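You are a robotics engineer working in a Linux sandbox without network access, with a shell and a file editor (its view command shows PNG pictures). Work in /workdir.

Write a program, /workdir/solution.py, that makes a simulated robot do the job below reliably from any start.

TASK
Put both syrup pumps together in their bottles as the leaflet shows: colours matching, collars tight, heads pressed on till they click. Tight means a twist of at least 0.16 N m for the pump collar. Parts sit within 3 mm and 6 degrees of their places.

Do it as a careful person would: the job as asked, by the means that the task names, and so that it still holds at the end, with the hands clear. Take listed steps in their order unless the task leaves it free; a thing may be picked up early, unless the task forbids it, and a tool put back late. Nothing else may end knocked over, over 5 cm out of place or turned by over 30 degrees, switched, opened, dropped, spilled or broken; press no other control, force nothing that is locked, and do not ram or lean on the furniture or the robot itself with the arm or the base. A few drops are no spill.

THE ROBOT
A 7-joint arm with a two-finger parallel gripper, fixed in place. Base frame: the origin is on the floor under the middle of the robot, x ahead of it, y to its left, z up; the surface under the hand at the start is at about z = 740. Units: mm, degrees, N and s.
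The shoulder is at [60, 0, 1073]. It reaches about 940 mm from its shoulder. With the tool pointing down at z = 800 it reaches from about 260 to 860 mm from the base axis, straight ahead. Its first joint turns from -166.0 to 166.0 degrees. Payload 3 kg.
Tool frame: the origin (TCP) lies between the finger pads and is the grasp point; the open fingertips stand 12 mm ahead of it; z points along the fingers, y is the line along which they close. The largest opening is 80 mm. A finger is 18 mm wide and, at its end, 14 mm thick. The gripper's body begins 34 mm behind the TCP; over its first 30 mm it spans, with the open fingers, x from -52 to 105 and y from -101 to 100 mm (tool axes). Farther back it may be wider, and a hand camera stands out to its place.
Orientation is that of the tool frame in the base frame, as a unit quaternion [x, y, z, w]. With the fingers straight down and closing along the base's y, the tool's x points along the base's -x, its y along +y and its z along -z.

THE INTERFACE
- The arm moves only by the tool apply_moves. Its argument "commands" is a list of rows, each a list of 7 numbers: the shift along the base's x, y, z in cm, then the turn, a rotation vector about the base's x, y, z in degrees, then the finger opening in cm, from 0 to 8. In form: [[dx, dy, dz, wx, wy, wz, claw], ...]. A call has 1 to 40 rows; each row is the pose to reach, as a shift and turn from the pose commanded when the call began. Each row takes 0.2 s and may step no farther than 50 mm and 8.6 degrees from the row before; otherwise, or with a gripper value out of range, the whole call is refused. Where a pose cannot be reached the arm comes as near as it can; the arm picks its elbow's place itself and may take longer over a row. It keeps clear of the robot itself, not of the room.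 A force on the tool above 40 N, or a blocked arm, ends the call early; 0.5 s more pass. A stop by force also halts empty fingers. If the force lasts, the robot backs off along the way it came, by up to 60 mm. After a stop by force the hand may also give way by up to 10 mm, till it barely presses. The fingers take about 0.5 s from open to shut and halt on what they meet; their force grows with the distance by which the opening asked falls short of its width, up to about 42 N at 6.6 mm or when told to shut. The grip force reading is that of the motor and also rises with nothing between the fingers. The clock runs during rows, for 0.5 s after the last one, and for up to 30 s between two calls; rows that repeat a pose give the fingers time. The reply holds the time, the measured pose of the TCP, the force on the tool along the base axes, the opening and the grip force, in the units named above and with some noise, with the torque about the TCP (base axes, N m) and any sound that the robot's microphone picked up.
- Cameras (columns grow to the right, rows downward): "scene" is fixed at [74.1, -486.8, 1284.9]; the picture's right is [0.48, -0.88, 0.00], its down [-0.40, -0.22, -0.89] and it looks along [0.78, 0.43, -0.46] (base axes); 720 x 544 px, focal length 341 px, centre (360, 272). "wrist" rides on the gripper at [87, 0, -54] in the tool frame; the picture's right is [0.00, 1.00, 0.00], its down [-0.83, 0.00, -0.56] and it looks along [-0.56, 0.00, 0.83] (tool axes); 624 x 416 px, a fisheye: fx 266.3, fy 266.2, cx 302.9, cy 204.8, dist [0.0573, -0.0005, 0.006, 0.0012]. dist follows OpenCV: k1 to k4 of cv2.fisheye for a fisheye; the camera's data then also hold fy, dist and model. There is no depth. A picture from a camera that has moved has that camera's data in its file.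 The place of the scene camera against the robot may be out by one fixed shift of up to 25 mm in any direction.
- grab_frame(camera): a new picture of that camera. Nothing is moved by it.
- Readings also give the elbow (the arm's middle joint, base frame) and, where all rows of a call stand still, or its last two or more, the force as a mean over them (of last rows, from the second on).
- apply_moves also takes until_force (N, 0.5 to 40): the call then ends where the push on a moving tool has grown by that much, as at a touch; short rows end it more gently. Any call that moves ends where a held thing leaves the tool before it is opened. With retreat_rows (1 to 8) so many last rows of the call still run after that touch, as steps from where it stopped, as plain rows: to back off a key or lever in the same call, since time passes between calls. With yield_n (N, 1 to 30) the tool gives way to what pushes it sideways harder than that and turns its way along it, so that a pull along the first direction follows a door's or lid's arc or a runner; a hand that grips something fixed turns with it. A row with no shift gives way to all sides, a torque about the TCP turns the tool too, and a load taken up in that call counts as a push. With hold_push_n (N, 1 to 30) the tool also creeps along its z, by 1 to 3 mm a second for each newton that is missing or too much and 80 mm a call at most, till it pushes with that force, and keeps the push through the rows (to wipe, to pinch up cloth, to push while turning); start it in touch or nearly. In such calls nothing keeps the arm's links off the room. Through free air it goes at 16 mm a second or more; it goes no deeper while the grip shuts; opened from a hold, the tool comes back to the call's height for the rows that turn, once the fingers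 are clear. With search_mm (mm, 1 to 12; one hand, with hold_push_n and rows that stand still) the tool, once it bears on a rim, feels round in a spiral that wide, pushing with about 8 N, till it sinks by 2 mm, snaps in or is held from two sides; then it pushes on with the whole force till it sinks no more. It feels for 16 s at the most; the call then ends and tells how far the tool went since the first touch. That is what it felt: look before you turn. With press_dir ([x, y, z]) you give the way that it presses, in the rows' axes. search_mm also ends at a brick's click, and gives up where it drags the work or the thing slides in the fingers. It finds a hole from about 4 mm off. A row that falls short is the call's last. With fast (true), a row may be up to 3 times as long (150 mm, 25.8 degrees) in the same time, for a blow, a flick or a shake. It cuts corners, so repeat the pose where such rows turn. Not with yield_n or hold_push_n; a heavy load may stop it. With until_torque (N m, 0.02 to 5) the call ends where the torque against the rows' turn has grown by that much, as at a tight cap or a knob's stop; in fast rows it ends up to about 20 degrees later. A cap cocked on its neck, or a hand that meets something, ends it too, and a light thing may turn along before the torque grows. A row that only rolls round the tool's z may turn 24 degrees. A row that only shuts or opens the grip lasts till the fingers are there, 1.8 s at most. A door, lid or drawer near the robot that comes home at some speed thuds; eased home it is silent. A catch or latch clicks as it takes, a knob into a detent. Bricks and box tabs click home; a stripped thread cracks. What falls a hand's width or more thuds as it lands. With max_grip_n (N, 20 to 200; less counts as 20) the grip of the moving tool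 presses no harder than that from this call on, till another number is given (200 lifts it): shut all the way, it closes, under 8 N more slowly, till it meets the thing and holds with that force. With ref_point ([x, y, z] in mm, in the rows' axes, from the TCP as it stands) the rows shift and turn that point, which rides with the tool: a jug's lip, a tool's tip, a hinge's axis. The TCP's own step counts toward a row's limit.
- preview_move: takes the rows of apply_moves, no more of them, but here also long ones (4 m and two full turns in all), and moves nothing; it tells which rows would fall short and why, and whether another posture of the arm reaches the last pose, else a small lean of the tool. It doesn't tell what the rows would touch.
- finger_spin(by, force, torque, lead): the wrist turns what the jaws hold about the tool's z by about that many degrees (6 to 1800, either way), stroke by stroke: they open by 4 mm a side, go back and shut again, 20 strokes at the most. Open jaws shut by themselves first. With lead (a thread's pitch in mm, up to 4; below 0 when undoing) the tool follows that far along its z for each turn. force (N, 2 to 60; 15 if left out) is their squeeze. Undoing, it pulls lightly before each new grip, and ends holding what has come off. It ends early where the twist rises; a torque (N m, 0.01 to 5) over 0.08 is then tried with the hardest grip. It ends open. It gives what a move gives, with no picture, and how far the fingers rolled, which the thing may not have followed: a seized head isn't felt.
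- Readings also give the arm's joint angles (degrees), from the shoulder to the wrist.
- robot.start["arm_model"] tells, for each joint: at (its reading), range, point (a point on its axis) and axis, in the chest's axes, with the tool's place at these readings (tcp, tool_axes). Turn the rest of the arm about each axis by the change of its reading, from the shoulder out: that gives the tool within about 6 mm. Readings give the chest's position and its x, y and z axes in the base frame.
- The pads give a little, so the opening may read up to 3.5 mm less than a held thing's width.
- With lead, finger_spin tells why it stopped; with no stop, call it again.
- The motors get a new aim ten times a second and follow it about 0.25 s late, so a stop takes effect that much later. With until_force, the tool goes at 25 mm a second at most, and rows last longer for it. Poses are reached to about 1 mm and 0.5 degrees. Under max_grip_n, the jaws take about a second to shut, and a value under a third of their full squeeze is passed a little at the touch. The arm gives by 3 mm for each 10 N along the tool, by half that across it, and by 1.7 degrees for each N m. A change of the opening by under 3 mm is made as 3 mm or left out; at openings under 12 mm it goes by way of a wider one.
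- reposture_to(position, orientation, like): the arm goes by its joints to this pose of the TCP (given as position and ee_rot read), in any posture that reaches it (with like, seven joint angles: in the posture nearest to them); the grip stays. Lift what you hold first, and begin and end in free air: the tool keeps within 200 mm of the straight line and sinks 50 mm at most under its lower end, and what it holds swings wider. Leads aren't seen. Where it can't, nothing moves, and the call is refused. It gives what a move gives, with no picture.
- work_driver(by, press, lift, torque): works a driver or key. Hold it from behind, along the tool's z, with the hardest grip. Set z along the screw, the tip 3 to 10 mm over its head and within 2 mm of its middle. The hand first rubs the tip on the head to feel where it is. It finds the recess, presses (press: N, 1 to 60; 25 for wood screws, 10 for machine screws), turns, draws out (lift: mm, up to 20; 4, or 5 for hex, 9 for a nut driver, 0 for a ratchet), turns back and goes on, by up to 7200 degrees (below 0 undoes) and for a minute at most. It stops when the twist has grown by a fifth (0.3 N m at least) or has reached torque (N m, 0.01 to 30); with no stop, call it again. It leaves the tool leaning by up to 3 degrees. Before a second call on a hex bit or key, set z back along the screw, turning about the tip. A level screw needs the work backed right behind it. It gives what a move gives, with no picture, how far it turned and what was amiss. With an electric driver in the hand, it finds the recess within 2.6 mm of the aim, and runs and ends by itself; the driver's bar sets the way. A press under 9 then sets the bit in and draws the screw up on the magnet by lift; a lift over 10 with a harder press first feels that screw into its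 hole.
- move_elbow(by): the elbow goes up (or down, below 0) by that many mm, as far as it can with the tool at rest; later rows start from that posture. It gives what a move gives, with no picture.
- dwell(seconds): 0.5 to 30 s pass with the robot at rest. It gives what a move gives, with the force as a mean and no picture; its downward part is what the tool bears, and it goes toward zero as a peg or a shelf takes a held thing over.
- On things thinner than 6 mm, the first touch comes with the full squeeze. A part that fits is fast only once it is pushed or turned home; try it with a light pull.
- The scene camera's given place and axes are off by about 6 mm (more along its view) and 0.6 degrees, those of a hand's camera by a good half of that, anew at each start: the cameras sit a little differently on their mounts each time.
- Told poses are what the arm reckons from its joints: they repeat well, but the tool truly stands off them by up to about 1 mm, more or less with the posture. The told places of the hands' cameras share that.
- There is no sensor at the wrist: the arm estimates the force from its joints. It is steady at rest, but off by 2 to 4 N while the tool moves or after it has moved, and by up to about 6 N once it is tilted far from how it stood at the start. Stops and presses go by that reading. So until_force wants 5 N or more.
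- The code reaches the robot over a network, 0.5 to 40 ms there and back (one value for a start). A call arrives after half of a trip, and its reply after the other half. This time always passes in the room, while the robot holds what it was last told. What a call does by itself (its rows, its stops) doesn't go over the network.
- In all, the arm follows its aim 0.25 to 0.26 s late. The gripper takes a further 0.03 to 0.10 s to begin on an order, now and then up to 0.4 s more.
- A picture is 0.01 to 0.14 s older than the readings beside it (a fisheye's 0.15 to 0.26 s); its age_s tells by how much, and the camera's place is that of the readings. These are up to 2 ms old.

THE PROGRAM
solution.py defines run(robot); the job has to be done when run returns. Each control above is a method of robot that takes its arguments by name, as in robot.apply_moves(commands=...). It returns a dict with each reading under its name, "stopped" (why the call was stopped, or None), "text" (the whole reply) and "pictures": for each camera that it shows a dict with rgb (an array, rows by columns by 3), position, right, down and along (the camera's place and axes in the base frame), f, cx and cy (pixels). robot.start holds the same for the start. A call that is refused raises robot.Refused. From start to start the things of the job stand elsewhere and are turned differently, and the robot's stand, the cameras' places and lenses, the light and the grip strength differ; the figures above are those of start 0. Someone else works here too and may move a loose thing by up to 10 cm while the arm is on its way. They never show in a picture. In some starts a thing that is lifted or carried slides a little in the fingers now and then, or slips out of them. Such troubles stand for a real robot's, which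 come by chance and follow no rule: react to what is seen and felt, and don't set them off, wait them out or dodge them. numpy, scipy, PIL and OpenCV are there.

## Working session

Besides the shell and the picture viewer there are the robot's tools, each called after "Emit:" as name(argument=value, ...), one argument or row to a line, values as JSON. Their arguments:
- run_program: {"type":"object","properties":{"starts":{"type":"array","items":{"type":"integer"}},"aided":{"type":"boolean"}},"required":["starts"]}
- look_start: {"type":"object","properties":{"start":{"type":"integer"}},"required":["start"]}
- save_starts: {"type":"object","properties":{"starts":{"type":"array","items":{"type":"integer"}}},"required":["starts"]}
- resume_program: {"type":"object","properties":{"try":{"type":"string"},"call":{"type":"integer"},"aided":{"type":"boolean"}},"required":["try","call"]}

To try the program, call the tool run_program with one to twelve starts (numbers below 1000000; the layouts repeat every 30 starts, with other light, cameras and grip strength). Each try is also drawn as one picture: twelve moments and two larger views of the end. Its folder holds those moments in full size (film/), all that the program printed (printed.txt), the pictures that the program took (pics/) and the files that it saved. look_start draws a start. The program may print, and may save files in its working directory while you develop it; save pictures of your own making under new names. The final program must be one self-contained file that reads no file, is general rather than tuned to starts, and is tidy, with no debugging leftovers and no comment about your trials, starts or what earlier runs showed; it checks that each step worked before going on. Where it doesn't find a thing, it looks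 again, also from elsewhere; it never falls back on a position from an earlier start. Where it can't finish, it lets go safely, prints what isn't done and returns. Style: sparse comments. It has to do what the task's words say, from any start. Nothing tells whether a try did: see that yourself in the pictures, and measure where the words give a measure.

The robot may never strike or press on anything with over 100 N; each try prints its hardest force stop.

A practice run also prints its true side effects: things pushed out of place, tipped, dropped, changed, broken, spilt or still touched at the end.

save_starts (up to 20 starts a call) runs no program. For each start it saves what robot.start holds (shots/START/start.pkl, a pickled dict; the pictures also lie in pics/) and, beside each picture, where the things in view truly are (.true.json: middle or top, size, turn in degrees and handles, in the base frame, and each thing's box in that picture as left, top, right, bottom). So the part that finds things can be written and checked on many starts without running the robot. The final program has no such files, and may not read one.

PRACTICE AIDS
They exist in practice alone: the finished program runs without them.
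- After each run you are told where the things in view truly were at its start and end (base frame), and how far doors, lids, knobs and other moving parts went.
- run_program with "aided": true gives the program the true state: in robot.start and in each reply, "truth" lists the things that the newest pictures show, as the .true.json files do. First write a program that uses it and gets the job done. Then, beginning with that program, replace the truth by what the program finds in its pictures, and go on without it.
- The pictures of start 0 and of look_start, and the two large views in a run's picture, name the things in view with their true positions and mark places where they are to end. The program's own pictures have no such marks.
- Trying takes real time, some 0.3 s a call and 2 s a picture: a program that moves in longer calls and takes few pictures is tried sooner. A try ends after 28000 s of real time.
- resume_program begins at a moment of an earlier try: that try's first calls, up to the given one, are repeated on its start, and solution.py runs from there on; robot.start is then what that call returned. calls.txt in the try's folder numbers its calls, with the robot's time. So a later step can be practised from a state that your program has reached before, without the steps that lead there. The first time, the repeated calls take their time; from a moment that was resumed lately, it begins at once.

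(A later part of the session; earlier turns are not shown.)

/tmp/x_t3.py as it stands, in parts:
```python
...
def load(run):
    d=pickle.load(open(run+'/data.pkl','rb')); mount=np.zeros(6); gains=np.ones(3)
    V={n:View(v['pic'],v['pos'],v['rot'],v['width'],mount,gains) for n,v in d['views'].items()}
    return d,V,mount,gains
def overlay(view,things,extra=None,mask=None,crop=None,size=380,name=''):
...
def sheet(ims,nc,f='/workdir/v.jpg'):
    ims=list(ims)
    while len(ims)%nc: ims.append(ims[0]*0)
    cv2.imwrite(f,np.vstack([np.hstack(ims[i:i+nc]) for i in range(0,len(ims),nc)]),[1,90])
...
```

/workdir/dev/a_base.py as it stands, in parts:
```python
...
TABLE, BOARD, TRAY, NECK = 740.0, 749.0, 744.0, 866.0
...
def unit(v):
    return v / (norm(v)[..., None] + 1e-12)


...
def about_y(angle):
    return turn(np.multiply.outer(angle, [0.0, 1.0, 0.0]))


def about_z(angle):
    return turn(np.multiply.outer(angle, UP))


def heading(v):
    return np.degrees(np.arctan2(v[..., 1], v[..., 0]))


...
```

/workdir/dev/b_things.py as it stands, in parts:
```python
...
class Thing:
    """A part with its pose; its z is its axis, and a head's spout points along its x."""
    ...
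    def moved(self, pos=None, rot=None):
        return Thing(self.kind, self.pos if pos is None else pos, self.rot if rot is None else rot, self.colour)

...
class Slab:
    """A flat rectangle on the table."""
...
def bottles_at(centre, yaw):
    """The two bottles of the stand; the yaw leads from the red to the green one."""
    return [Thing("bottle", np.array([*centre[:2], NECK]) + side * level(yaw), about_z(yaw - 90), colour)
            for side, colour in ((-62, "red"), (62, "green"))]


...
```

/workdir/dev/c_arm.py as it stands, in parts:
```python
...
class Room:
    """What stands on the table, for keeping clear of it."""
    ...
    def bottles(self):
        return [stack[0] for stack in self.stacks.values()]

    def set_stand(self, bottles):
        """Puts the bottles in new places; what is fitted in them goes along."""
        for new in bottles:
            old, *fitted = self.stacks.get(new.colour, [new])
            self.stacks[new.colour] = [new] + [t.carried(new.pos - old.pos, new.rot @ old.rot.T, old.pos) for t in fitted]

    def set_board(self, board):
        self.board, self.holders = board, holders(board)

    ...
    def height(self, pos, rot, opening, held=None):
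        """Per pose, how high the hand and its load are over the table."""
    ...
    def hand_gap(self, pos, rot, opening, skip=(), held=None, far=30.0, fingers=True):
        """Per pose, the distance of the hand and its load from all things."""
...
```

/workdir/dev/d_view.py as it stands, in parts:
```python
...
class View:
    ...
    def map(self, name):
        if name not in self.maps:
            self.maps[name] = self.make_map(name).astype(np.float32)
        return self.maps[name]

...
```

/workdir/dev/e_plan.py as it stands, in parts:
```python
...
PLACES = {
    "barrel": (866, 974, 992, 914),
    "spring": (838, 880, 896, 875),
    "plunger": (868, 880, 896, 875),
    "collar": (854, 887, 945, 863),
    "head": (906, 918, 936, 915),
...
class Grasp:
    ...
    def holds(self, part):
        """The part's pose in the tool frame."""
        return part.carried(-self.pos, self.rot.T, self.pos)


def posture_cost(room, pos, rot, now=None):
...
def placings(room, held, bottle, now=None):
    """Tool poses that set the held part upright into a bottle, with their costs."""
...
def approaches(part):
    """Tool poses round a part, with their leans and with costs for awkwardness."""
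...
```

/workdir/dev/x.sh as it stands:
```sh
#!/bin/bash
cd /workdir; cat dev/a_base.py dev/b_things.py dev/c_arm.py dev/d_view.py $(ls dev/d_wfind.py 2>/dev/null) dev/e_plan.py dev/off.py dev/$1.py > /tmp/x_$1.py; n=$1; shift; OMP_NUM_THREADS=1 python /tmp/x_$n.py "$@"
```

```bash
cd /workdir && ls runs/011_start0 && cut -c1-200 runs/011_start0/log.txt | head -220
```

```text
calls.txt
data.pkl
film
film.png
log.txt
pics
printed.txt
solution.py
  rows 2  [ 394.7  281.8 1130. ] off [0.2 0.1 0. ] F [-0.8  0.  -0.8] w 80.1 t 1.0  
  rows 7  [ 322.3  183.4 1125.8] off [ 0.5  0.1 -0. ] F [-0.1  1.6  1.2] w 80.1 t 3.0  
  travel planned [ 35. -33.   0. 140.   0.  88.   0.] got [ 42. -33.  -6. 140.  -3.  88.   3.]
  view 0 real 6
  rows 6  [ 379.7   -0.2 1125.8] off [ 0.  -0.1 -0. ] F [0.  0.8 1.3] w 80.1 t 5.0  
  travel planned [  0. -33.   0. 140.   0.  88.   0.] got [ 25. -36. -20. 140.  -9.  89.  11.]
  elbow [ 15. -34. -13. 140.  -6.  88.   6.] [ 0.1 -0.1 -0.1] 6.1
  rows 2  [ 379.7   -0.2 1125.8] off [ 0.  -0.1 -0. ] F [ 0.2 -1.   0.6] w 80.1 t 7.0  
  view 1 real 12
  rows 6  [ 320.9 -183.  1126.4] off [-0.9  0.5  0.6] F [0.9 0.5 0.3] w 80.1 t 9.1  
  travel planned [-35. -33.   0. 140.   0.  88.   0.] got [ -4. -37. -25. 140. -12.  90.  14.]
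  elbow [-10. -35. -20. 140.  -9.  89.  11.] [-0.   0.5  0.5] 10.1
  rows 2  [ 322.  -184.  1125.3] off [ 0.2 -0.5 -0.5] F [ 0.2 -0.5  0.5] w 80.1 t 11.0  
  view 2 real 19
stand 0.8 [654.9  64.9] 336.0
  rows 9  [ 617.3 -248.6 1096. ] off [ 0.3 -0.6 -0.8] F [-0.3 -0.3  0. ] w 80.1 t 16.8  
  travel planned [-24.  20.   0.  85.   0.  90.   0.] got [ -8.  21. -19.  85.   6.  90.  -4.]
  view 3 real 29
  rows 9  [ 665.7   64.2 1096.7] off [-0.6  0.4 -0.1] F [ 0.2 -0.7  0.7] w 80.1 t 19.4  
  travel planned [ 6. 20.  0. 85.  0. 90.  0.] got [10. 20. -5. 85.  1. 90. -1.]
  view 4 real 33
  rows 9  [ 552.8  358.6 1096.9] off [-0.4  0.2  0.1] F [ 0.  -1.2  0.2] w 80.1 t 22.0  
  travel planned [36. 20.  0. 85.  0. 90.  0.] got [28. 20.  9. 85. -3. 90.  2.]
  view 5 real 38
slab blue 0.8 [611.4 336.7] 0.0
slab wood 0.8 [ 621.4 -258.3] 0.0
board [np.float32(0.24), np.float32(0.1), np.float32(0.51), np.float32(0.1)]
leaflet 0.5
  rows 18  [649.6  59.  920.2] off [-0.3 -0.5  0.2] F [-0.3  0.7 -0.6] w 80.1 t 33.0  
  travel planned [  6.  19.   0. 117.   0.  44.  95.] got [ 22.  19. -17. 118.   8.  44.  89.]
  view 6 real 55
  rows 13  [649.8  59.5 959.9] off [-0.1 -0.  -0.1] F [ 0.6  0.2 -0.3] w 80.1 t 36.4  
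  travel planned [  6.  15.   0. 116.   0.  49.  10.] got [ 12.  15.  -6. 116.   2.  49.   9.]
  view 7 real 60
  rows 13  [649.8  60.  919.9] off [-0.1  0.5 -0.1] F [ 0.3 -0.9 -0.8] w 80.1 t 39.9  
  travel planned [  6.  19.   0. 117.   0.  44. -75.] got [  1.  19.   5. 117.  -2.  44. -73.]
  view 8 real 65
  rows 13  [649.9  59.1 960.4] off [-0.  -0.4  0.4] F [ 0.7 -0.6 -1. ] w 80.1 t 43.3  
  travel planned [   6.   15.    0.  116.    0.   49. -160.] got [ -10.   16.   17.  116.   -6.   49. -156.]
  view 9 real 69
mount [-59.3 -11.6  30.8  -1.8   1.5   2.3] (np.float32(0.8485256), np.float64(0.9978873239429592))
  rows 9  [ 622.4 -259.6  899.7] off [-0.3 -0.2 -0.3] F [-1.8 -0.4 -0.3] w 80.1 t 47.8  
  travel planned [ -25.   24.   -0.  112.    0.   44. -160.] got [ -28.   24.    4.  112.   -2.   44. -159.]
  view 10 real 78
  rows 13  [ 622.7 -259.7  900.2] off [ 0.  -0.3  0.2] F [ 0.1 -0.4  0.6] w 80.1 t 51.2  
  travel planned [-25.  24.   0. 112.   0.  44. -75.] got [-14.  25. -12. 112.   8.  44. -80.]
  view 11 real 82
  rows 13  [ 622.5 -259.2  899.5] off [-0.2  0.2 -0.5] F [ 0.1 -0.3 -1.1] w 80.1 t 54.8  
  travel planned [-25.  24.   0. 112.   0.  44.  10.] got [ -1.  27. -25. 112.  16.  45.  -0.]
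  elbow [-15.  25. -10. 112.   6.  44.   6.] [0.4 0.3 0.4] 55.9
  rows 2  [ 622.2 -259.7  899. ] off [-0.5 -0.3 -1. ] F [ 0.5 -0.8 -0.7] w 80.1 t 56.9  
  view 12 real 90
  rows 13  [ 622.2 -259.8  900.1] off [-0.5 -0.4  0.1] F [ 0.6  0.2 -0.6] w 80.1 t 60.3  
  travel planned [-25.  24.   0. 112.   0.  44.  95.] got [ -2.  27. -24. 111.  16.  45.  85.]
  elbow [ -2.  27. -24. 111.  16.  45.  85.] [-0.4 -0.4  0.2] 61.2
  rows 2  [ 623.2 -259.4  899. ] off [ 0.5  0.  -1. ] F [-0.2  0.  -0.4] w 80.1 t 62.1  
  view 13 real 97
board [np.float32(0.77)]
     judge red head [540.2 383.3 757. ] [-5.7 -8.1  1.2] 0.53 0.89
     judge red head [538.5 380.  756. ] [ 0.  0. 10.] 0.78 1.49
found red head [538.5 380.  756. ] [ 0.  0. 10.] 1.49 err [-1.5  0.5  0. ] tilt 0 yaw 90.0
     judge green head [542.1 279.6 761.3] [-8.5  5.2  1.3] 0.60 0.86
     judge green head [539.1 280.6 756. ] [ 0.  0. 10.] 0.83 1.56
found green head [539.1 280.6 756. ] [ 0.  0. 10.] 1.56 err [-0.9  0.8  0. ] tilt 0 yaw 90.0
     judge collar [668.1 279.  762.9] [-3.5 -9.2  1.9] 0.82 1.14
     judge collar [669.2 280.4 760.5] [ 0.  0. 10.] 0.90 1.70
found collar [669.2 280.4 760.5] [ 0.  0. 10.] 1.70 err [-0.8  0.4  0.5] tilt 0 yaw 90.0
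     judge collar [669.  379.5 761. ] [-9.1 -4.   1.4] 0.86 1.16
     judge collar [669.  380.3 760.5] [ 0.  0. 10.] 0.88 1.61
found collar [669.  380.3 760.5] [ 0.  0. 10.] 1.61 err [-1.   0.3  0.5] tilt 0 yaw 90.0
     judge barrel [ 580.1 -287.8  760.4] [-5.9  8.   1. ] 0.78 1.55
found barrel [ 580.1 -287.8  760.4] [-5.9  8.   1. ] 1.55 err [-0.9  0.2 -0.6] tilt 85 yaw -145.0
     judge barrel [ 536.2 -374.2  758.1] [9.2 4.  0.2] 0.46 0.85
  rows 6  [ 539.8 -367.8  841.1] off [ 0.   0.2 -0.1] F [ 0.3 -0.6  1.9] w 80.1 t 93.2  
  travel planned [-37.  29.  -0. 115.  -2.  36.  84.] got [-13.  32. -25. 115.  19.  38.  70.]
  elbow [-24.  30. -13. 115.   9.  36.  77.] [0.3 0.5 0. ] 94.3
  rows 2  [ 539.8 -367.8  841.2] off [0.  0.2 0. ] F [ 0.7 -0.1 -0.1] w 80.1 t 95.3  
  view 14 real 152
  rows 13  [ 524.  -363.7  859.3] off [0.  0.2 0.1] F [-0.4 -1.2 -0.6] w 80.1 t 98.9  
  travel planned [-37.  23.  -1. 134.  -4.   1.   6.] got [-39.  22.  -0. 133. -10.   1.  11.]
  view 15 real 158
     judge barrel [ 548.3 -367.3  760.1] [8.9 4.4 0.9] 0.84 1.70
found barrel [ 548.3 -367.3  760.1] [8.9 4.4 0.9] 1.70 err [-0.7  0.7 -0.9] tilt 85 yaw 116.0
     judge red plunger [ 686.2 -159.8  773.8] [ 0.  0. 10.] 0.89 1.79
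found red plunger [ 686.2 -159.8  773.8] [ 0.  0. 10.] 1.79 err [-0.8  0.2 -0.2] tilt 0 yaw 178.0
     judge green plunger [ 764.6 -261.8  773.8] [ 0.  0. 10.] 0.89 1.80
found green plunger [ 764.6 -261.8  773.8] [ 0.  0. 10.] 1.80 err [-1.4  0.2 -0.2] tilt 0 yaw -46.0
     judge spring [ 636.4 -240.6  756.1] [5.6 8.3 0.3] 0.30 0.66
     judge spring [ 630.5 -247.1  764. ] [ 0.  0. 10.] 0.42 0.88
  rows 6  [ 627.  -246.3  826.4] off [ 0.1 -0.5 -0.5] F [-0.2 -0.1  0.4] w 80.1 t 110.1  
  travel planned [-23.  30.   0. 120.   2.  19.  -5.] got [-34.  31.   9. 120. -10.  20.   3.]
  view 16 real 177
  rows 12  [ 629.5 -254.3  826.6] off [ 0.3 -0.1 -0. ] F [-0.1 -0.7 -0.4] w 80.1 t 113.5  
  travel planned [-24.  33.  -0. 111.  -2.  36.  77.] got [-17.  33.  -7. 111.   5.  36.  73.]
  view 17 real 182
     judge spring [ 643.5 -251.4  752.8] [-9.3  3.5 -1.3] 0.26 0.78
     judge spring [ 630.7 -246.3  764. ] [ 0.  0. 10.] 0.37 1.07
found spring [ 630.7 -246.3  764. ] [ 0.  0. 10.] 1.07 err [-1.3  0.7  0. ] tilt 0 yaw -24.0
     judge spring [ 747.2 -601.   747.6] [8.3 5.5 1.3] 0.40 1.09
     judge spring [ 532.8 -223.1  756.4] [9.4 3.2 1.3] 0.28 0.59
     judge spring [ 520.3 -227.7  764. ] [ 0.  0. 10.] 0.30 0.73
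  rows 5  [ 525.7 -257.6  841.7] off [ 0.2 -0.3 -0.2] F [ 0.  -1.   0.9] w 80.1 t 116.5  
  travel planned [-29.  19.  -0. 132.  -5.  27.  56.] got [-21.  19.  -7. 132.   0.  26.  52.]
  view 18 real 188
  rows 16  [ 536.4 -221.9  824.3] off [-0.8 -0.4 -0.1] F [-0.5  0.1  2.7] w 80.1 t 120.8  
  travel planned [-24.  23.  -0. 127. -10.  37. -35.] got [-30.  23.   6. 127. -14.  37. -33.]
  view 19 real 193
     judge spring [ 529.7 -215.5  757.8] [-0.5  9.9 -1.2] 0.25 0.47
     judge spring [ 523.6 -227.2  764. ] [ 0.  0. 10.] 0.21 0.65
     judge spring [ 303.3 -697.5  747.7] [ 5.5  8.2 -1.3] 0.32 0.77
     judge spring [ 309.3 -686.2  755. ] [ 0.  0. 10.] 0.32 0.96
  rows 16  [ 306.9 -682.9  817.7] off [-0.5  0.1 -0.2] F [ 0.8 -0.4  0.3] w 80.1 t 125.9  
  travel planned [-70.  46.   0.  93.   4.  31. -13.] got [-62.  46. -10.  92.  16.  32. -20.]
  view 20 real 201
  rows 13  [ 315.4 -683.4  817.6] off [-0.7  0.4 -0. ] F [ 1.   0.  -0.1] w 80.1 t 129.6  
  travel planned [-70.  50.   0.  80.   1.  50. -90.] got [-73.  50.   4.  80.  -3.  49. -88.]
  view 21 real 206
     judge spring [ 299.2 -691.1  748.1] [ 9.6  2.6 -1. ] 0.26 0.49
     judge spring [ 297.  -689.6  755. ] [ 0.  0. 10.] 0.20 0.45
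## barrel red 129.6 call 55
TROUBLE there is no way to take the barrel
  rows 2  [ 315.6 -683.4  817.7] off [-0.3  0.3  0.1] F [ 1.  -0.  -0.1] w 80.1 t 147.6  
  rows 2  [ 315.5 -683.8  847.8] off [ 0.3 -0.   0.2] F [-0.6 -0.3  0.7] w 80.1 t 148.6  
## barrel red 148.6 call 57
TROUBLE there is no way to take the barrel
  rows 2  [ 315.4 -683.7  847.4] off [ 0.1  0.1 -0.3] F [-0.7 -0.3  0.8] w 80.1 t 159.7  
  rows 2  [ 314.9 -684.7  877.4] off [ 0.2 -0.8 -0.2] F [0.  0.  0.2] w 80.1 t 160.7  
## barrel red 160.7 call 59
  rows 15  [ 548.4 -366.7  910. ] off [0.1 0.6 0. ] F [-0.9 -2.3 -0.2] w 80.1 t 164.3  
  travel planned [ -37.   22.    0.  114.    0.   44. -160.] got [ -66.   25.   30.  113.  -18.   45. -148.]
  elbow [ -56.   24.   20.  114.  -12.   44. -152.] [-0.3 -0.  -0.1] 165.4
  rows 2  [ 548.5 -367.   910.1] off [0.2 0.3 0.1] F [0.1 0.7 0.5] w 80.1 t 166.4  
  view 22 real 264
  rows 14  [ 548.6 -367.5  910.3] off [ 0.3 -0.2  0.3] F [-0.3  0.7  0.3] w 80.1 t 170.0  
  travel planned [-37.  22.   0. 114.   0.  44. -75.] got [-43.  22.   6. 114.  -3.  44. -73.]
  view 23 real 269
  rows 13  [ 549.  -367.4  910.6] off [ 0.7 -0.1  0.6] F [0.7 0.5 0. ] w 80.1 t 173.5  
  travel planned [-37.  22.   0. 114.   0.  44.  10.] got [-30.  22.  -7. 113.   4.  44.   7.]
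  view 24 real 275
  rows 13  [ 548.2 -366.8  910. ] off [-0.1  0.5  0. ] F [ 0.  -0.6  0.6] w 80.1 t 176.9  
  travel planned [-37.  22.   0. 114.   0.  44.  95.] got [-16.  24. -22. 113.  12.  45.  87.]
  elbow [-16.  24. -22. 113.  12.  45.  87.] [-0.2  0.4 -0.1] 177.8
  rows 2  [ 548.3 -367.8  910. ] off [ 0.  -0.5  0. ] F [-0.3  0.4  0.6] w 80.1 t 178.7  
  view 25 real 282
     judge barrel [ 548.2 -367.1  760.5] [8.9 4.4 0.9] 0.84 1.72
found barrel [ 548.2 -367.1  760.5] [8.9 4.4 0.9] 1.72 err [-0.8  0.9 -0.5] tilt 85 yaw 116.0
     judge barrel [ 579.8 -287.5  760.2] [-5.9  8.   1. ] 0.82 1.65
found barrel [ 579.8 -287.5  760.2] [-5.9  8.   1. ] 1.65 err [-1.2  0.5 -0.8] tilt 85 yaw -145.0
TROUBLE there is no way to take the barrel
  rows 2  [ 548.4 -367.7  910.1] off [ 0.1 -0.3  0.1] F [-0.2  0.3  0.6] w 80.1 t 206.8  
  rows 2  [ 548.5 -367.8  940. ] off [ 0.1 -0.4 -0. ] F [-0.6 -0.2 -0.9] w 80.1 t 207.7  
## barrel red 207.7 call 73
TROUBLE there is no way to take the barrel
  rows 2  [ 548.5 -367.9  939.7] off [ 0.1 -0.4 -0.3] F [-0.4 -0.5 -0.8] w 80.1 t 215.2  
  rows 2  [ 549.  -367.8  970.4] off [ 0.5 -0.1  0.5] F [-0.2  0.1 -0.7] w 80.1 t 216.2  
```

```bash
cd /workdir && cat > dev/g1.py <<'EOF'
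d,V,mount,gains=load('runs/011_start0')
room=Room(d['start'])
room.set_stand(bottles_at([649.5,58.5],-21-0))
print(room.bottles[0].pos)
room.set_board(Slab((622.5,-260),180,(300,280),BOARD)); room.tray=Slab((611,336),0,(300,280),TRAY)
room.leaflet=Slab((342,27),0,(193,420),1005)
def lying(kind,mid,ax,col=None):
    ax=unit(np.array(ax,float)); t=Thing(kind,[0,0,0],about_z(heading(ax))@about_y(90-np.degrees(np.arcsin(ax[2]))),col); return t.moved(np.array(mid)-t.middle)
b1=lying('barrel',[580.1,-287.8,760.4],[-5.9,8,1]); b2=lying('barrel',[548.3,-367.3,760.1],[8.9,4.4,.9])
room.loose=[b1,b2]
for part in (b1,b2):
    pos,rot,lean,cost=approaches(part)
    print(len(pos))
    pc=posture_cost(room,pos,rot); print('posture ok',np.isfinite(pc).sum())
    for i in np.argsort(cost+pc)[:10]:
        op=41.6
        rise=max(0,1.2-room.height(pos[i][None],rot[i][None],op)[0])
        g=Grasp(pos[i],rot[i],op)
        print(lean[i],cost[i],pc[i],'rise',rise,'gap',room.hand_gap(pos[i][None],rot[i][None],op,skip=[part],far=10),'place',placings(room,g.holds(part),room.bottles[0])[1].min())
for l in range(45,101,5):
    i=np.flatnonzero(lean==l)
    if len(i):
        g=Grasp(pos[i[0]],rot[i[0]],op); held=g.holds(part)
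        r,c=placings(room,held,room.bottles[0]); print(l,c)
        _, _, high, low = PLACES[held.kind]
        p = np.array([*room.bottles[0].pos[:2], low - 8]) - r @ held.pos
        print('   ',posture_cost(room,p,r)); print('   ',room.hand_gap(p,r,37,fingers=False))
EOF
dev/x.sh g1
```

```text
[591.6  80.7 866. ]
252
posture ok 144
80.0 6.836880713454939 1.8073371060487333 rise 0 gap [-17] place 1.7950666488754963
85.0 7.1131192869593365 1.5973764047896608 rise 0 gap [-14] place 2.4769055904885358
75.0 6.620214046754799 2.291112392798888 rise 0.5425699906655381 gap [-17] place 1.0805106036764243
70.0 6.4035473800780425 2.7127187737959644 rise 1.1744927471310802 gap [-17] place 0.5532527558661652
65.0 6.186880713406455 3.119116194683187 rise 1.69547164421449 gap [-17] place 0.29236279061842685
80.0 7.836880713454939 1.6080972267134996 rise 0.505178637687959 gap [-13] place 1.916620373242337
60.0 5.970214046736841 3.563989653300446 rise 2.101541717933583 gap [-20] place 0.032000242918139674
90.0 7.729785953318902 1.8585766508530681 rise 0.03513040485092911 gap [-14] place inf
75.0 7.620214046754799 2.1767870243264626 rise 1.2432359397933623 gap [-16] place 1.2616839352481761
85.0 8.113119286959337 1.7953496698007982 rise 0 gap [-14] place 2.4797586113546446
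252
posture ok 231
55.0 5.776144014171491 0.29261250401604 rise 3.028709161968277 gap [-6] place 0.0
60.0 5.992810680840073 0.43633454008635086 rise 2.7541250099702212 gap [-9] place 0.032000242918134705
50.0 5.559477347503418 1.277359060295464 rise 3.182911226616352 gap [-4] place 0.0
65.0 6.209477347509545 0.7266514510867609 rise 2.361248521817015 gap [-12] place 0.29236279061842296
55.0 6.776144014171491 0.5971627241982518 rise 3.6606712905950873 gap [-11] place 0.21267061046969787
70.0 6.426144014180817 0.9603125562267124 rise 1.8530697248091428 gap [-13] place 0.5532527558661571
45.0 5.342810680835659 2.33002069646476 rise 3.2155576330926126 gap [-1] place 0.0
75.0 6.642810680856644 1.145395969555662 rise 1.2334561664383272 gap [-14] place 1.080510603676413
60.0 7.700947633927369 0.1027011523725605 rise 7.562793902252747 gap [-10] place 0.06384763234273691
60.0 6.992810680840073 0.8785591153928138 rise 3.3860871385970315 gap [-14] place 0.4220777163542692
45 [5.1 inf inf inf inf inf inf inf inf inf inf 0.  0.  0.  0.  0.1 0.  0.7 2.7 inf inf 2.8 1.2 1.8]
    [3.1 inf inf inf inf inf inf inf inf inf inf 0.  0.  0.  0.  0.  0.  0.  0.  0.  0.  0.  0.  1. ]
    [ 29.4  30.   30.   30.   30.   30.   30.   30.   30.   30.   30.   30.   30.   30.   30.   29.3  30.   23.2   3.4 -15.5 -16.    2.2  18.3  30. ]
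50 [5.4 inf inf inf inf inf inf inf inf inf inf 0.  0.  0.  0.  0.4 0.  1.  inf inf inf inf 1.6 1.8]
    [3.1 inf inf inf inf inf inf inf inf inf inf 0.  0.  0.  0.  0.  0.  0.  0.  0.  0.  0.  0.  1.1]
    [ 26.   27.6  30.   30.   30.   30.   30.   30.   30.   30.   30.   30.   30.   30.   30.   25.8  30.   20.3   1.7 -15.5 -16.4  -3.9  14.3  30. ]
55 [5.8 inf inf inf inf inf inf inf inf inf inf 0.  0.  0.  0.3 0.8 0.4 1.5 inf inf inf inf 2.  2.3]
    [3.1 inf inf inf inf inf inf inf 4.2 inf inf 0.  0.  0.  0.  0.  0.  0.  0.  0.  0.  0.  0.  1.1]
    [ 22.5  24.4  30.   30.   30.   30.   30.   30.   30.   30.   30.   30.   30.   30.   27.1  22.3  26.2  15.2  -6.3 -15.5 -16.4  -4.5  10.   26.2]
60 [6.4 inf inf inf inf inf inf inf inf inf inf 0.1 0.1 0.1 0.6 1.1 0.9 1.5 inf inf inf inf 2.  3.1]
    [3.2 inf inf inf inf inf inf inf 3.7 inf inf 0.  0.  0.  0.  0.  0.  0.  0.2 0.8 0.8 0.4 0.  1.3]
    [ 19.   21.1  29.3  29.4  29.3  29.4  29.3  29.4  29.3  29.4  29.3  29.4  29.3  29.4  24.2  18.9  20.7  14.9  -7.5 -15.4 -16.  -11.5   9.6  20.7]
65 [inf inf inf inf inf inf inf inf inf inf inf 0.8 0.3 0.3 0.9 1.5 1.5 1.5 inf inf inf inf 2.  3.9]
    [3.4 inf inf inf inf inf inf 4.5 4.6 inf inf 0.5 0.  0.  0.  0.  0.  0.  1.1 1.8 1.9 1.3 0.  1.5]
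    [ 15.3  17.9  26.7  26.8  26.7  26.8  26.7  26.8  26.7  26.8  26.7  26.8  26.7  26.8  21.2  15.4  15.3  14.9  -8.7 -16.2 -16.7 -14.    9.6  15.3]
70 [inf inf inf inf inf inf inf inf inf inf inf 3.1 0.6 0.6 1.2 2.  2.  1.7 inf inf inf inf 2.7 5. ]
    [3.6 inf inf inf inf inf inf 5.3 inf inf inf 2.5 0.  0.  0.  0.  0.  0.2 2.  3.  3.  2.3 0.6 1.7]
    [  9.9  14.8  24.   24.1  24.   24.1  24.   24.1  24.   24.1  24.   24.1  24.   24.1  18.3  10.   10.1  14.9 -11.2 -16.2 -16.7 -14.    9.6   9.9]
75 [inf inf inf inf inf inf inf inf inf inf inf 5.3 1.5 1.1 1.4 2.5 2.5 2.9 inf inf inf inf 7.3 6.1]
    [4.  inf inf inf inf inf 5.  6.1 inf inf inf 4.2 0.4 0.  0.  0.  0.  0.9 2.9 inf inf 5.5 4.  2.2]
    [  4.8  11.8  19.3  19.1  19.1  19.3  19.1  19.1  19.3  19.1  19.1  19.3  19.1  19.1  15.6   5.    5.    9.7  -9.9 -16.2 -16.6 -14.5   9.6   5. ]
80 [inf inf inf inf inf inf inf inf inf inf inf inf 3.5 1.8 1.8 inf inf 4.2 inf inf inf inf inf inf]
    [inf inf inf inf inf inf 5.1 inf inf inf inf inf 1.7 0.  0.  0.  0.  1.5 inf inf inf inf inf 3.9]
    [  0.1   9.2  12.2  12.1  12.1  12.2  12.1  12.1  12.2  12.1  12.1  12.2  12.1  12.1  12.2   1.7  -0.1   3.4  -9.5 -15.3 -18.8 -10.7   4.1   0.3]
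85 [inf inf inf inf inf inf inf inf inf inf inf inf 5.4 2.8 2.5 inf inf inf inf inf inf inf inf inf]
    [inf inf inf inf inf 5.2 5.4 inf inf inf inf inf 3.  0.3 0.  0.  0.  2.1 inf inf inf inf inf inf]
    [ -4.8   5.3   5.4   5.2   5.3   5.4   5.2   5.3   5.4   5.2   5.3   5.4   5.2   5.3   5.4  -0.7  -4.6  -3.2  -6.  -14.9 -17.1  -8.6  -2.8  -4.8]
90 [inf inf inf inf inf inf inf inf inf inf inf inf inf inf inf inf inf inf inf inf inf inf inf inf]
    [inf inf inf inf inf 5.5 inf inf inf inf inf inf inf 1.1 1.9 1.2 0.2 2.5 inf inf inf inf inf inf]
    [ -8.4  -1.3  -1.1  -1.3  -1.3  -1.1  -1.3  -1.3  -1.1  -1.3  -1.3  -1.1  -1.3  -1.3  -1.1  -3.1 -10.  -10.  -10.  -10.  -11.8 -10.  -10.  -10. ]
95 [inf inf inf inf inf inf inf inf inf inf inf inf inf inf inf inf inf inf inf inf inf inf inf inf]
    [inf inf inf inf inf 6.  inf inf inf inf inf inf inf 2.  3.5 2.8 0.9 3.3 inf inf inf inf inf inf]
    [-10.3 -10.2 -10.1 -10.3 -10.2 -10.1 -10.3 -10.2 -10.1 -10.3 -10.2 -10.1 -10.3 -10.2 -10.1 -10.3 -17.6 -19.4 -19.4 -19.4 -19.5 -19.4 -19.5 -18. ]
100 [inf inf inf inf inf inf inf inf inf inf inf inf inf inf inf inf inf inf inf inf inf inf inf inf]
    [inf inf inf inf 7.  inf inf inf inf inf inf inf inf 2.9 inf inf 2.9 inf inf inf inf inf inf inf]
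    [-17.8 -17.3 -14.9 -17.8 -17.3 -14.9 -17.8 -17.3 -14.9 -17.8 -17.3 -14.9 -17.8 -17.3 -14.9 -17.8 -23.2 -27.6 -27.6 -21.6 -20.9 -27.6 -27.5 -25. ]
```

```bash
cd /workdir && cat > dev/sh.py <<'EOF'
# montage of numbered views: run ids scale ncols
import pickle,sys,cv2,numpy as np
d=pickle.load(open('runs/'+sys.argv[1]+'/data.pkl','rb')); ids=[int(x) for x in sys.argv[2].split(',')]
sc=float(sys.argv[3]) if len(sys.argv)>3 else 1; nc=int(sys.argv[4]) if len(sys.argv)>4 else 2
ims=[]
for i in ids:
    im=cv2.resize(d['views'][i]['pic']['rgb'][::-1,::-1,::-1].copy(),None,fx=sc,fy=sc,interpolation=cv2.INTER_CUBIC if sc>1 else cv2.INTER_AREA); cv2.putText(im,str(i),(3,15),0,.5,(0,255,255)); ims.append(im)
while len(ims)%nc: ims.append(ims[0]*0)
cv2.imwrite('v.jpg',np.vstack([np.hstack(ims[i:i+nc]) for i in range(0,len(ims),nc)]),[1,90])
EOF
python dev/sh.py 011_start0 3,14,16,17,18,19 1 2
```

```text
(no output)
```

View /workdir/v.jpg

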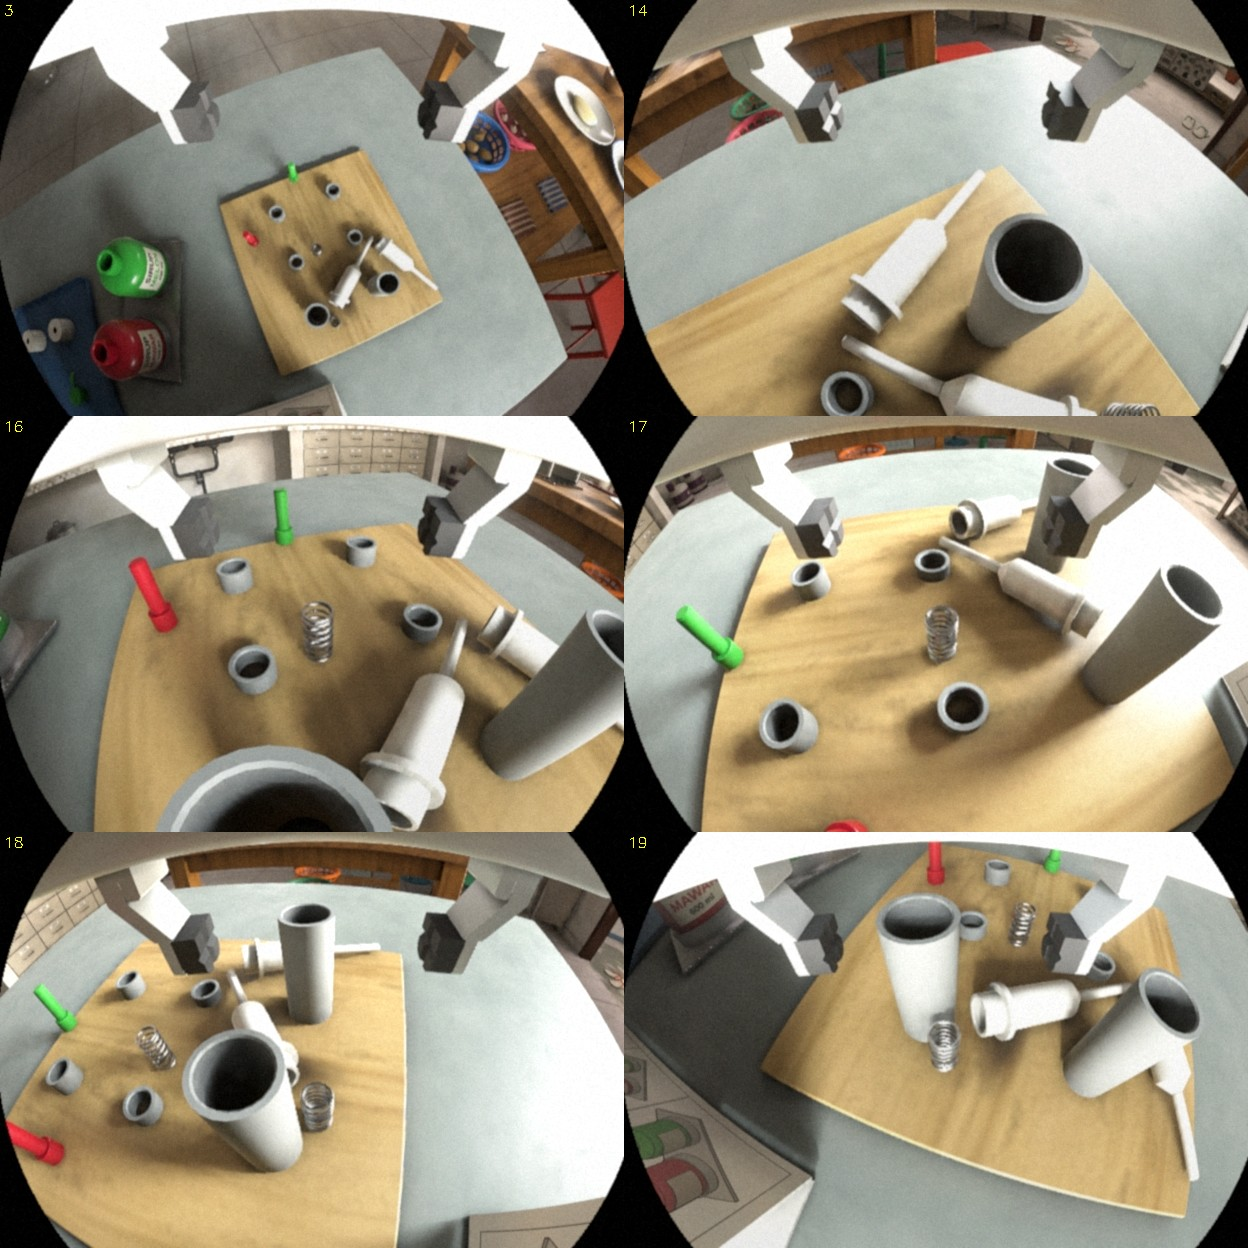

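```bash
cd /workdir
python - <<'EOF'
import json,glob
for f in sorted(glob.glob('shots/0/pics/*.true.json')):
    print(f); 
    d=json.load(open(f))
    for t in (d if isinstance(d,list) else d['things']): print(t)
EOF
cat dev/lay.py dev/lib0.py
cat > dev/g2.py <<'EOF'
d,V,mount,gains=load('runs/011_start0'); mount[:]=np.array([-59.3,-11.6,30.8,-1.8,1.5,2.3])/10
ims=[]
for n,p in ((16,(631,-246.5,764)),(17,(631,-246.5,764)),(18,(521,-227.5,764)),(19,(521,-227.5,764))):
    ims.append(overlay(V[n],[],crop=(np.array(p),25),size=330))
for n,p in ((16,(631,-246.5,764)),(17,(631,-246.5,764)),(18,(521,-227.5,764)),(19,(521,-227.5,764))):
    v=V[n]; w=v.map('wire'); v.rgb=np.dstack([w*255]*3).astype(np.uint8)
    ims.append(overlay(v,[Thing('spring',np.array(p)-[0,0,15])],crop=(np.array(p),25),size=330))
sheet(ims,4)
EOF
dev/x.sh g2
```

```text
shots/0/pics/000_scene.true.json
{'name': 'syrup stand', 'centre': [650.0, 58.0, 803.0], 'size': [240.0, 120.0, 126.0], 'yaw': -21.0, 'tilt': 0, 'foot_top_z': [740.0, 866.0], 'box': [233, 270, 333, 349]}
{'name': 'pump barrel', 'centre': [549.0, -368.0, 761.0], 'size': [32.0, 32.0, 122.0], 'yaw': 116.0, 'tilt': 85, 'foot_top_z': [738.0, 783.0], 'box': [411, 371, 428, 430]}
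{'name': 'pump spring', 'centre': [632.0, -247.0, 764.0], 'size': [16.0, 15.0, 30.0], 'yaw': -24.0, 'tilt': 0, 'foot_top_z': [749.0, 779.0], 'box': [380, 346, 387, 361]}
{'name': 'red plunger', 'centre': [687.0, -160.0, 774.0], 'size': [17.0, 17.0, 50.0], 'yaw': 178.0, 'tilt': 0, 'foot_top_z': [749.0, 799.0], 'box': [358, 317, 365, 336]}
{'name': 'pump barrel', 'centre': [581.0, -288.0, 761.0], 'size': [32.0, 32.0, 122.0], 'yaw': -145.0, 'tilt': 85, 'foot_top_z': [735.0, 786.0], 'box': [361, 368, 413, 384]}
{'name': 'pump spring', 'centre': [522.0, -228.0, 764.0], 'size': [16.0, 15.0, 30.0], 'yaw': 158.0, 'tilt': 0, 'foot_top_z': [749.0, 779.0], 'box': [348, 374, 356, 390]}
{'name': 'green plunger', 'centre': [766.0, -262.0, 774.0], 'size': [17.0, 17.0, 50.0], 'yaw': -46.0, 'tilt': 0, 'foot_top_z': [749.0, 799.0], 'box': [408, 312, 414, 331]}
{'name': 'pump collar', 'centre': [670.0, 280.0, 760.0], 'size': [43.0, 43.0, 33.0], 'yaw': 90.0, 'tilt': 0, 'foot_top_z': [744.0, 777.0], 'box': [222, 283, 239, 300]}
{'name': 'red pump head', 'centre': [555.0, 380.0, 756.0], 'size': [34.0, 64.0, 24.0], 'yaw': 90.0, 'tilt': 0, 'foot_top_z': [744.0, 768.0], 'box': [163, 296, 185, 311]}
{'name': 'pump collar', 'centre': [670.0, 380.0, 760.0], 'size': [43.0, 43.0, 33.0], 'yaw': 90.0, 'tilt': 0, 'foot_top_z': [744.0, 777.0], 'box': [200, 276, 216, 292]}
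{'name': 'green pump head', 'centre': [555.0, 280.0, 756.0], 'size': [34.0, 64.0, 24.0], 'yaw': 90.0, 'tilt': 0, 'foot_top_z': [744.0, 768.0], 'box': [186, 304, 208, 320]}
{'name': 'syrup pump leaflet', 'centre': [342.0, 27.0, 873.0], 'size': [420.0, 193.0, 265.0], 'yaw': 89.0, 'tilt': 0, 'foot_top_z': [740.0, 1005.0], 'box': [58, 272, 310, 504]}
{'name': 'pump tray', 'centre': [610.0, 330.0, 746.0], 'size': [280.0, 300.0, 13.0], 'yaw': 90.0, 'tilt': 0, 'foot_top_z': [740.0, 753.0], 'box': [134, 270, 271, 338]}
shots/0/pics/000_wrist.true.json
{'name': 'syrup stand', 'centre': [650.0, 58.0, 803.0], 'size': [240.0, 120.0, 126.0], 'yaw': -21.0, 'tilt': 0, 'foot_top_z': [740.0, 866.0], 'box': [154, 172, 235, 285]}
{'name': 'pump barrel', 'centre': [549.0, -368.0, 761.0], 'size': [32.0, 32.0, 122.0], 'yaw': 116.0, 'tilt': 85, 'foot_top_z': [738.0, 783.0], 'box': [14, 173, 49, 220]}
{'name': 'pump spring', 'centre': [632.0, -247.0, 764.0], 'size': [16.0, 15.0, 30.0], 'yaw': -24.0, 'tilt': 0, 'foot_top_z': [749.0, 779.0], 'box': [69, 221, 82, 234]}
{'name': 'red plunger', 'centre': [687.0, -160.0, 774.0], 'size': [17.0, 17.0, 50.0], 'yaw': 178.0, 'tilt': 0, 'foot_top_z': [749.0, 799.0], 'box': [102, 240, 119, 260]}
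{'name': 'pump barrel', 'centre': [581.0, -288.0, 761.0], 'size': [32.0, 32.0, 122.0], 'yaw': -145.0, 'tilt': 85, 'foot_top_z': [735.0, 786.0], 'box': [50, 191, 62, 220]}
{'name': 'pump spring', 'centre': [522.0, -228.0, 764.0], 'size': [16.0, 15.0, 30.0], 'yaw': 158.0, 'tilt': 0, 'foot_top_z': [749.0, 779.0], 'box': [53, 180, 68, 193]}
{'name': 'green plunger', 'centre': [766.0, -262.0, 774.0], 'size': [17.0, 17.0, 50.0], 'yaw': -46.0, 'tilt': 0, 'foot_top_z': [749.0, 799.0], 'box': [86, 260, 102, 279]}
{'name': 'pump collar', 'centre': [670.0, 280.0, 760.0], 'size': [43.0, 43.0, 33.0], 'yaw': 90.0, 'tilt': 0, 'foot_top_z': [744.0, 777.0], 'box': [291, 231, 314, 259]}
{'name': 'red pump head', 'centre': [555.0, 380.0, 756.0], 'size': [34.0, 64.0, 24.0], 'yaw': 90.0, 'tilt': 0, 'foot_top_z': [744.0, 768.0], 'box': [351, 176, 372, 210]}
{'name': 'pump collar', 'centre': [670.0, 380.0, 760.0], 'size': [43.0, 43.0, 33.0], 'yaw': 90.0, 'tilt': 0, 'foot_top_z': [744.0, 777.0], 'box': [341, 231, 365, 259]}
{'name': 'green pump head', 'centre': [555.0, 280.0, 756.0], 'size': [34.0, 64.0, 24.0], 'yaw': 90.0, 'tilt': 0, 'foot_top_z': [744.0, 768.0], 'box': [292, 176, 312, 210]}
{'name': 'syrup pump leaflet', 'centre': [342.0, 27.0, 873.0], 'size': [420.0, 193.0, 265.0], 'yaw': 89.0, 'tilt': 0, 'foot_top_z': [740.0, 1005.0], 'box': [-24, -13, 279, 160]}
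{'name': 'pump tray', 'centre': [610.0, 330.0, 746.0], 'size': [280.0, 300.0, 13.0], 'yaw': 90.0, 'tilt': 0, 'foot_top_z': [740.0, 753.0], 'box': [246, 140, 416, 272]}
import pickle,json,glob,numpy as np
np.set_printoptions(precision=0,suppress=True,linewidth=200)
for n in range(30):
    try: s=pickle.load(open(f'shots/{n}/start.pkl','rb'))
    except: continue
    T={}
    for f in glob.glob(f'shots/{n}/pics/*.true.json'):
        j=json.load(open(f)); j=j if isinstance(j,list) else j.get('things',j)
        for t in j: T[(t['name'],tuple(t['centre']))]=t
    g=lambda k:[t for t in T.values() if k in t['name']]
    pol=lambda c:'%4d/%4d'%(np.hypot(c[0]-60,c[1]),np.degrees(np.arctan2(c[1],c[0]-60)))
    p=s['position']; w=s['pictures']['wrist']
    o='%2d tcp %s z%d q1 %4d'%(n,pol(p),p[2],s['joint angles'][0])
    for k in('stand','board','tray','leaflet'): o+=' | '+k[:2]+' '+(pol(g(k)[0]['centre'])+' y%4d'%g(k)[0]['yaw'] if g(k) else '       -       ')
    o+=' f%d c%d,%d'%(w['f'],w['cx'],w['cy'])+' sc '+pol(s['pictures']['scene']['position'])+' z%d'%s['pictures']['scene']['position'][2]
    print(o)
import numpy as np, cv2, time, pickle
from scipy.spatial.transform import Rotation as Rot
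DOWN = np.array([[-1.,0,0],[0,1,0],[0,0,-1]])
def Rz(d): return Rot.from_euler('z',d,degrees=True).as_matrix()
def Ry(d): return Rot.from_euler('y',d,degrees=True).as_matrix()
def Rx(d): return Rot.from_euler('x',d,degrees=True).as_matrix()
def rv(R): return np.degrees(Rot.from_matrix(R).as_rotvec())
def Rv(v): return Rot.from_rotvec(np.radians(v)).as_matrix()
class Arm:
    def __init__(s, robot):
        s.r=robot; s.take(robot.start); s.claw=s.last['width']/10; s.claw=min(8,s.claw); s.n=0
        s.cp=s.p.copy(); s.cR=s.R.copy()
    def take(s,rep):
        s.last=rep; s.p=np.array(rep['position'],float); s.R=Rot.from_quat(rep['ee_rot']).as_matrix(); return rep
    def go(s,p=None,R=None,claw=None,step=40,astep=7,hold=1,**kw):
        p=s.cp if p is None else np.array(p,float); R=s.cR if R is None else R
        if claw is not None: s.claw=claw
        d=p-s.cp; w=rv(R@s.cR.T)
        n=int(max(1,np.ceil(np.linalg.norm(d)/step),np.ceil(np.linalg.norm(w)/astep)))
        k=0
        while k<n:
            m=min(n-k,38)
            rows=[[*(d*i/n/10),*(w*i/n),s.claw] for i in list(range(1,m+1))+[m]*hold]
            t=time.time()
            rep=s.take(s.r.apply_moves(commands=[[float(x) for x in r] for r in rows],**kw))
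            s.cp=s.cp+d*m/n; s.cR=Rv(w*m/n)@s.cR
            k+=m
            if rep['stopped'] or np.linalg.norm(s.cp-s.p)>6:
                print('  STOP',rep['stopped'],'err',(s.p-s.cp).round(1)); s.cp=s.p.copy(); s.cR=s.R.copy(); break
        print('go',p.round(1),'err',(s.p-p).round(1),'F',rep['contact_force'],'w',rep['width'],rep['finger_force'],'q',rep['joint angles'],'t',rep['clock'],list(rep['pictures']) if 'pictures' in rep else None,'%.1fs'%(time.time()-t))
        return rep
    def snap(s,name,cam='wrist'):
        rep=s.r.grab_frame(camera=cam)
        pickle.dump(rep,open(name+'.pkl','wb'))
        return rep
```

View /workdir/v.jpg

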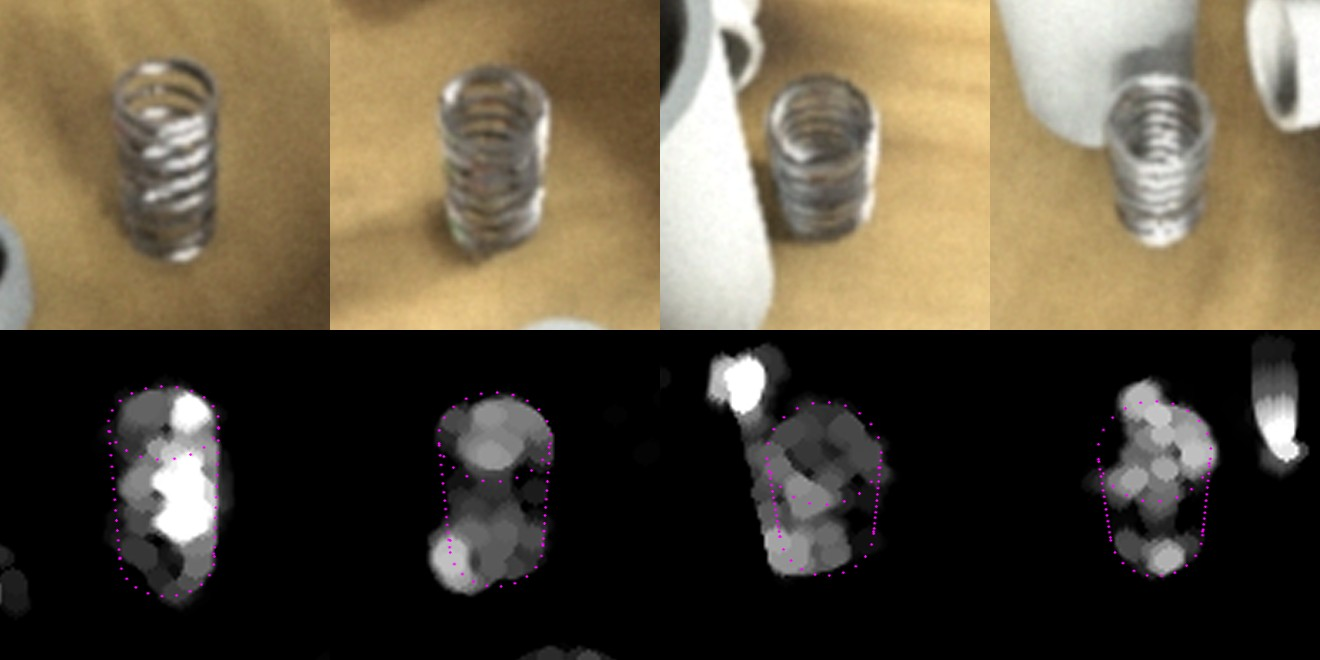

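```bash
cd /workdir && cat > dev/lay3.py <<'EOF'
import glob
def layout(n):
    T={}
    for f in glob.glob(f'shots/{n}/pics/*.true.json'):
        j=json.load(open(f)); j=j if isinstance(j,list) else j.get('things',j)
        for t in j: T[(t['name'],tuple(t['centre']))]=t
    return lambda k:[t for t in T.values() if k in t['name']]
if __name__=='__main__' and sys.argv[1:]==['list']:
  for n in range(30):
    if n==19: continue
    g=layout(n); b=g('board'); o='%2d '%n+' '.join('%s %d,%d/%d'%(k[:2],*g(k)[0]['centre'][:2],g(k)[0]['yaw']) if g(k) else k[:2]+' -' for k in('stand','board','tray','leaflet'))
    if b:
        s=Slab(b[0]['centre'],b[0]['yaw']+90,(300,280),BOARD)
        o+=' | '+' '.join('%s(%d,%d%s)'%(k[0]+k[1],*((np.array(t['centre'])-s.centre)@about_z(s.yaw))[:2],' L' if t['tilt']>30 else '') for k in('barrel','spring','plunger') for t in g(k))
    else: o+=' | n=%d'%sum(len(g(k)) for k in('barrel','spring','plunger'))
    print(o)
EOF
dev/x.sh lay3 list
```

```text
 0 st 650,58/-21 bo - tr 610,330/90 le 342,27/89 | n=6
 1 st 698,214/170 bo - tr 660,480/90 le 388,190/92 | n=6
 2 st 734,134/-173 bo - tr - le 438,154/91 | n=6
 3 st 654,17/-7 bo - tr 610,330/90 le 345,18/91 | n=6
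 4 st 741,105/166 bo 660,-200/90 tr - le 389,102/89 | ba(46,-27 L) ba(31,100 L) sp(107,1) sp(-46,-56) pl(-98,-177 L) pl(-186,-95 L)
 5 st 725,152/154 bo - tr - le 393,143/90 | n=6
 6 st 659,93/-82 bo - tr 660,380/90 le 386,100/90 | n=6
 7 st 562,42/-72 bo 610,-250/90 tr - le 334,71/90 | ba(-52,-5 L) ba(73,138 L) sp(147,-10) sp(-10,98) pl(-159,-79) pl(-152,-149)
 8 st 693,-38/-175 bo 690,250/-90 tr - le - | ba(-30,128 L) ba(143,18 L) sp(25,69) pl(-134,-175 L) pl(-234,52)
 9 st 745,58/-157 bo - tr - le 394,67/92 | n=6
10 st 632,43/165 bo 610,-250/90 tr - le 339,16/90 | ba(124,8 L) ba(53,38 L) sp(51,-44) sp(-35,162 L) pl(-111,37) pl(-160,58)
11 st 743,19/27 bo - tr - le 400,40/90 | n=6
12 st 581,107/25 bo - tr 640,-180/-90 le - | n=5
13 st 610,18/22 bo - tr - le 342,22/88 | n=6
14 st 666,99/148 bo - tr 660,380/90 le 400,90/90 | n=6
15 st 650,-56/5 bo - tr 610,280/90 le 338,-13/92 | n=5
16 st 752,148/147 bo - tr - le 384,138/90 | n=6
17 st 613,-355/114 bo 365,-506/46 tr - le 370,-115/46 | ba(-11,104 L) ba(155,-5 L) sp(88,105) sp(44,-60) pl(-114,13) pl(-131,-139)
18 st 555,-458/-22 bo - tr 735,-198/45 le 342,-208/44 | n=6
20 st 606,75/168 bo 610,-200/90 tr - le - | ba(-55,50 L) ba(9,112 L) sp(58,87) sp(46,-8) pl(-107,137) pl(-135,11)
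21 st 643,42/-79 bo 610,-250/90 tr 610,330/90 le 340,62/91 | ba(41,51 L) ba(46,-14 L) sp(0,99) sp(-30,-37) pl(-108,126) pl(-186,-26)
22 st 701,154/-8 bo - tr - le 391,161/91 | n=6
23 st 672,-16/166 bo - tr 610,280/90 le 341,-22/89 | n=6
24 st 631,92/-97 bo - tr 610,380/90 le 354,90/91 | n=6
25 st 642,152/89 bo - tr - le 394,134/90 | n=6
26 st 654,53/9 bo 610,-200/90 tr - le 337,103/89 | ba(-51,109 L) ba(176,5 L) sp(36,-60) sp(-7,128) pl(-136,79) pl(-192,-58)
27 st 654,182/4 bo - tr - le 400,190/90 | n=6
28 st 661,74/-7 bo 624,-272/93 tr - le 354,40/90 | ba(79,80 L) ba(76,-12 L) sp(-41,-104) sp(143,31) pl(-148,-37) pl(-129,-92)
29 st 660,174/-16 bo 660,-100/90 tr - le 393,176/91 | ba(4,150 L) ba(56,20 L) sp(-39,51) sp(63,115) pl(-126,-122) pl(-191,44 L)
```

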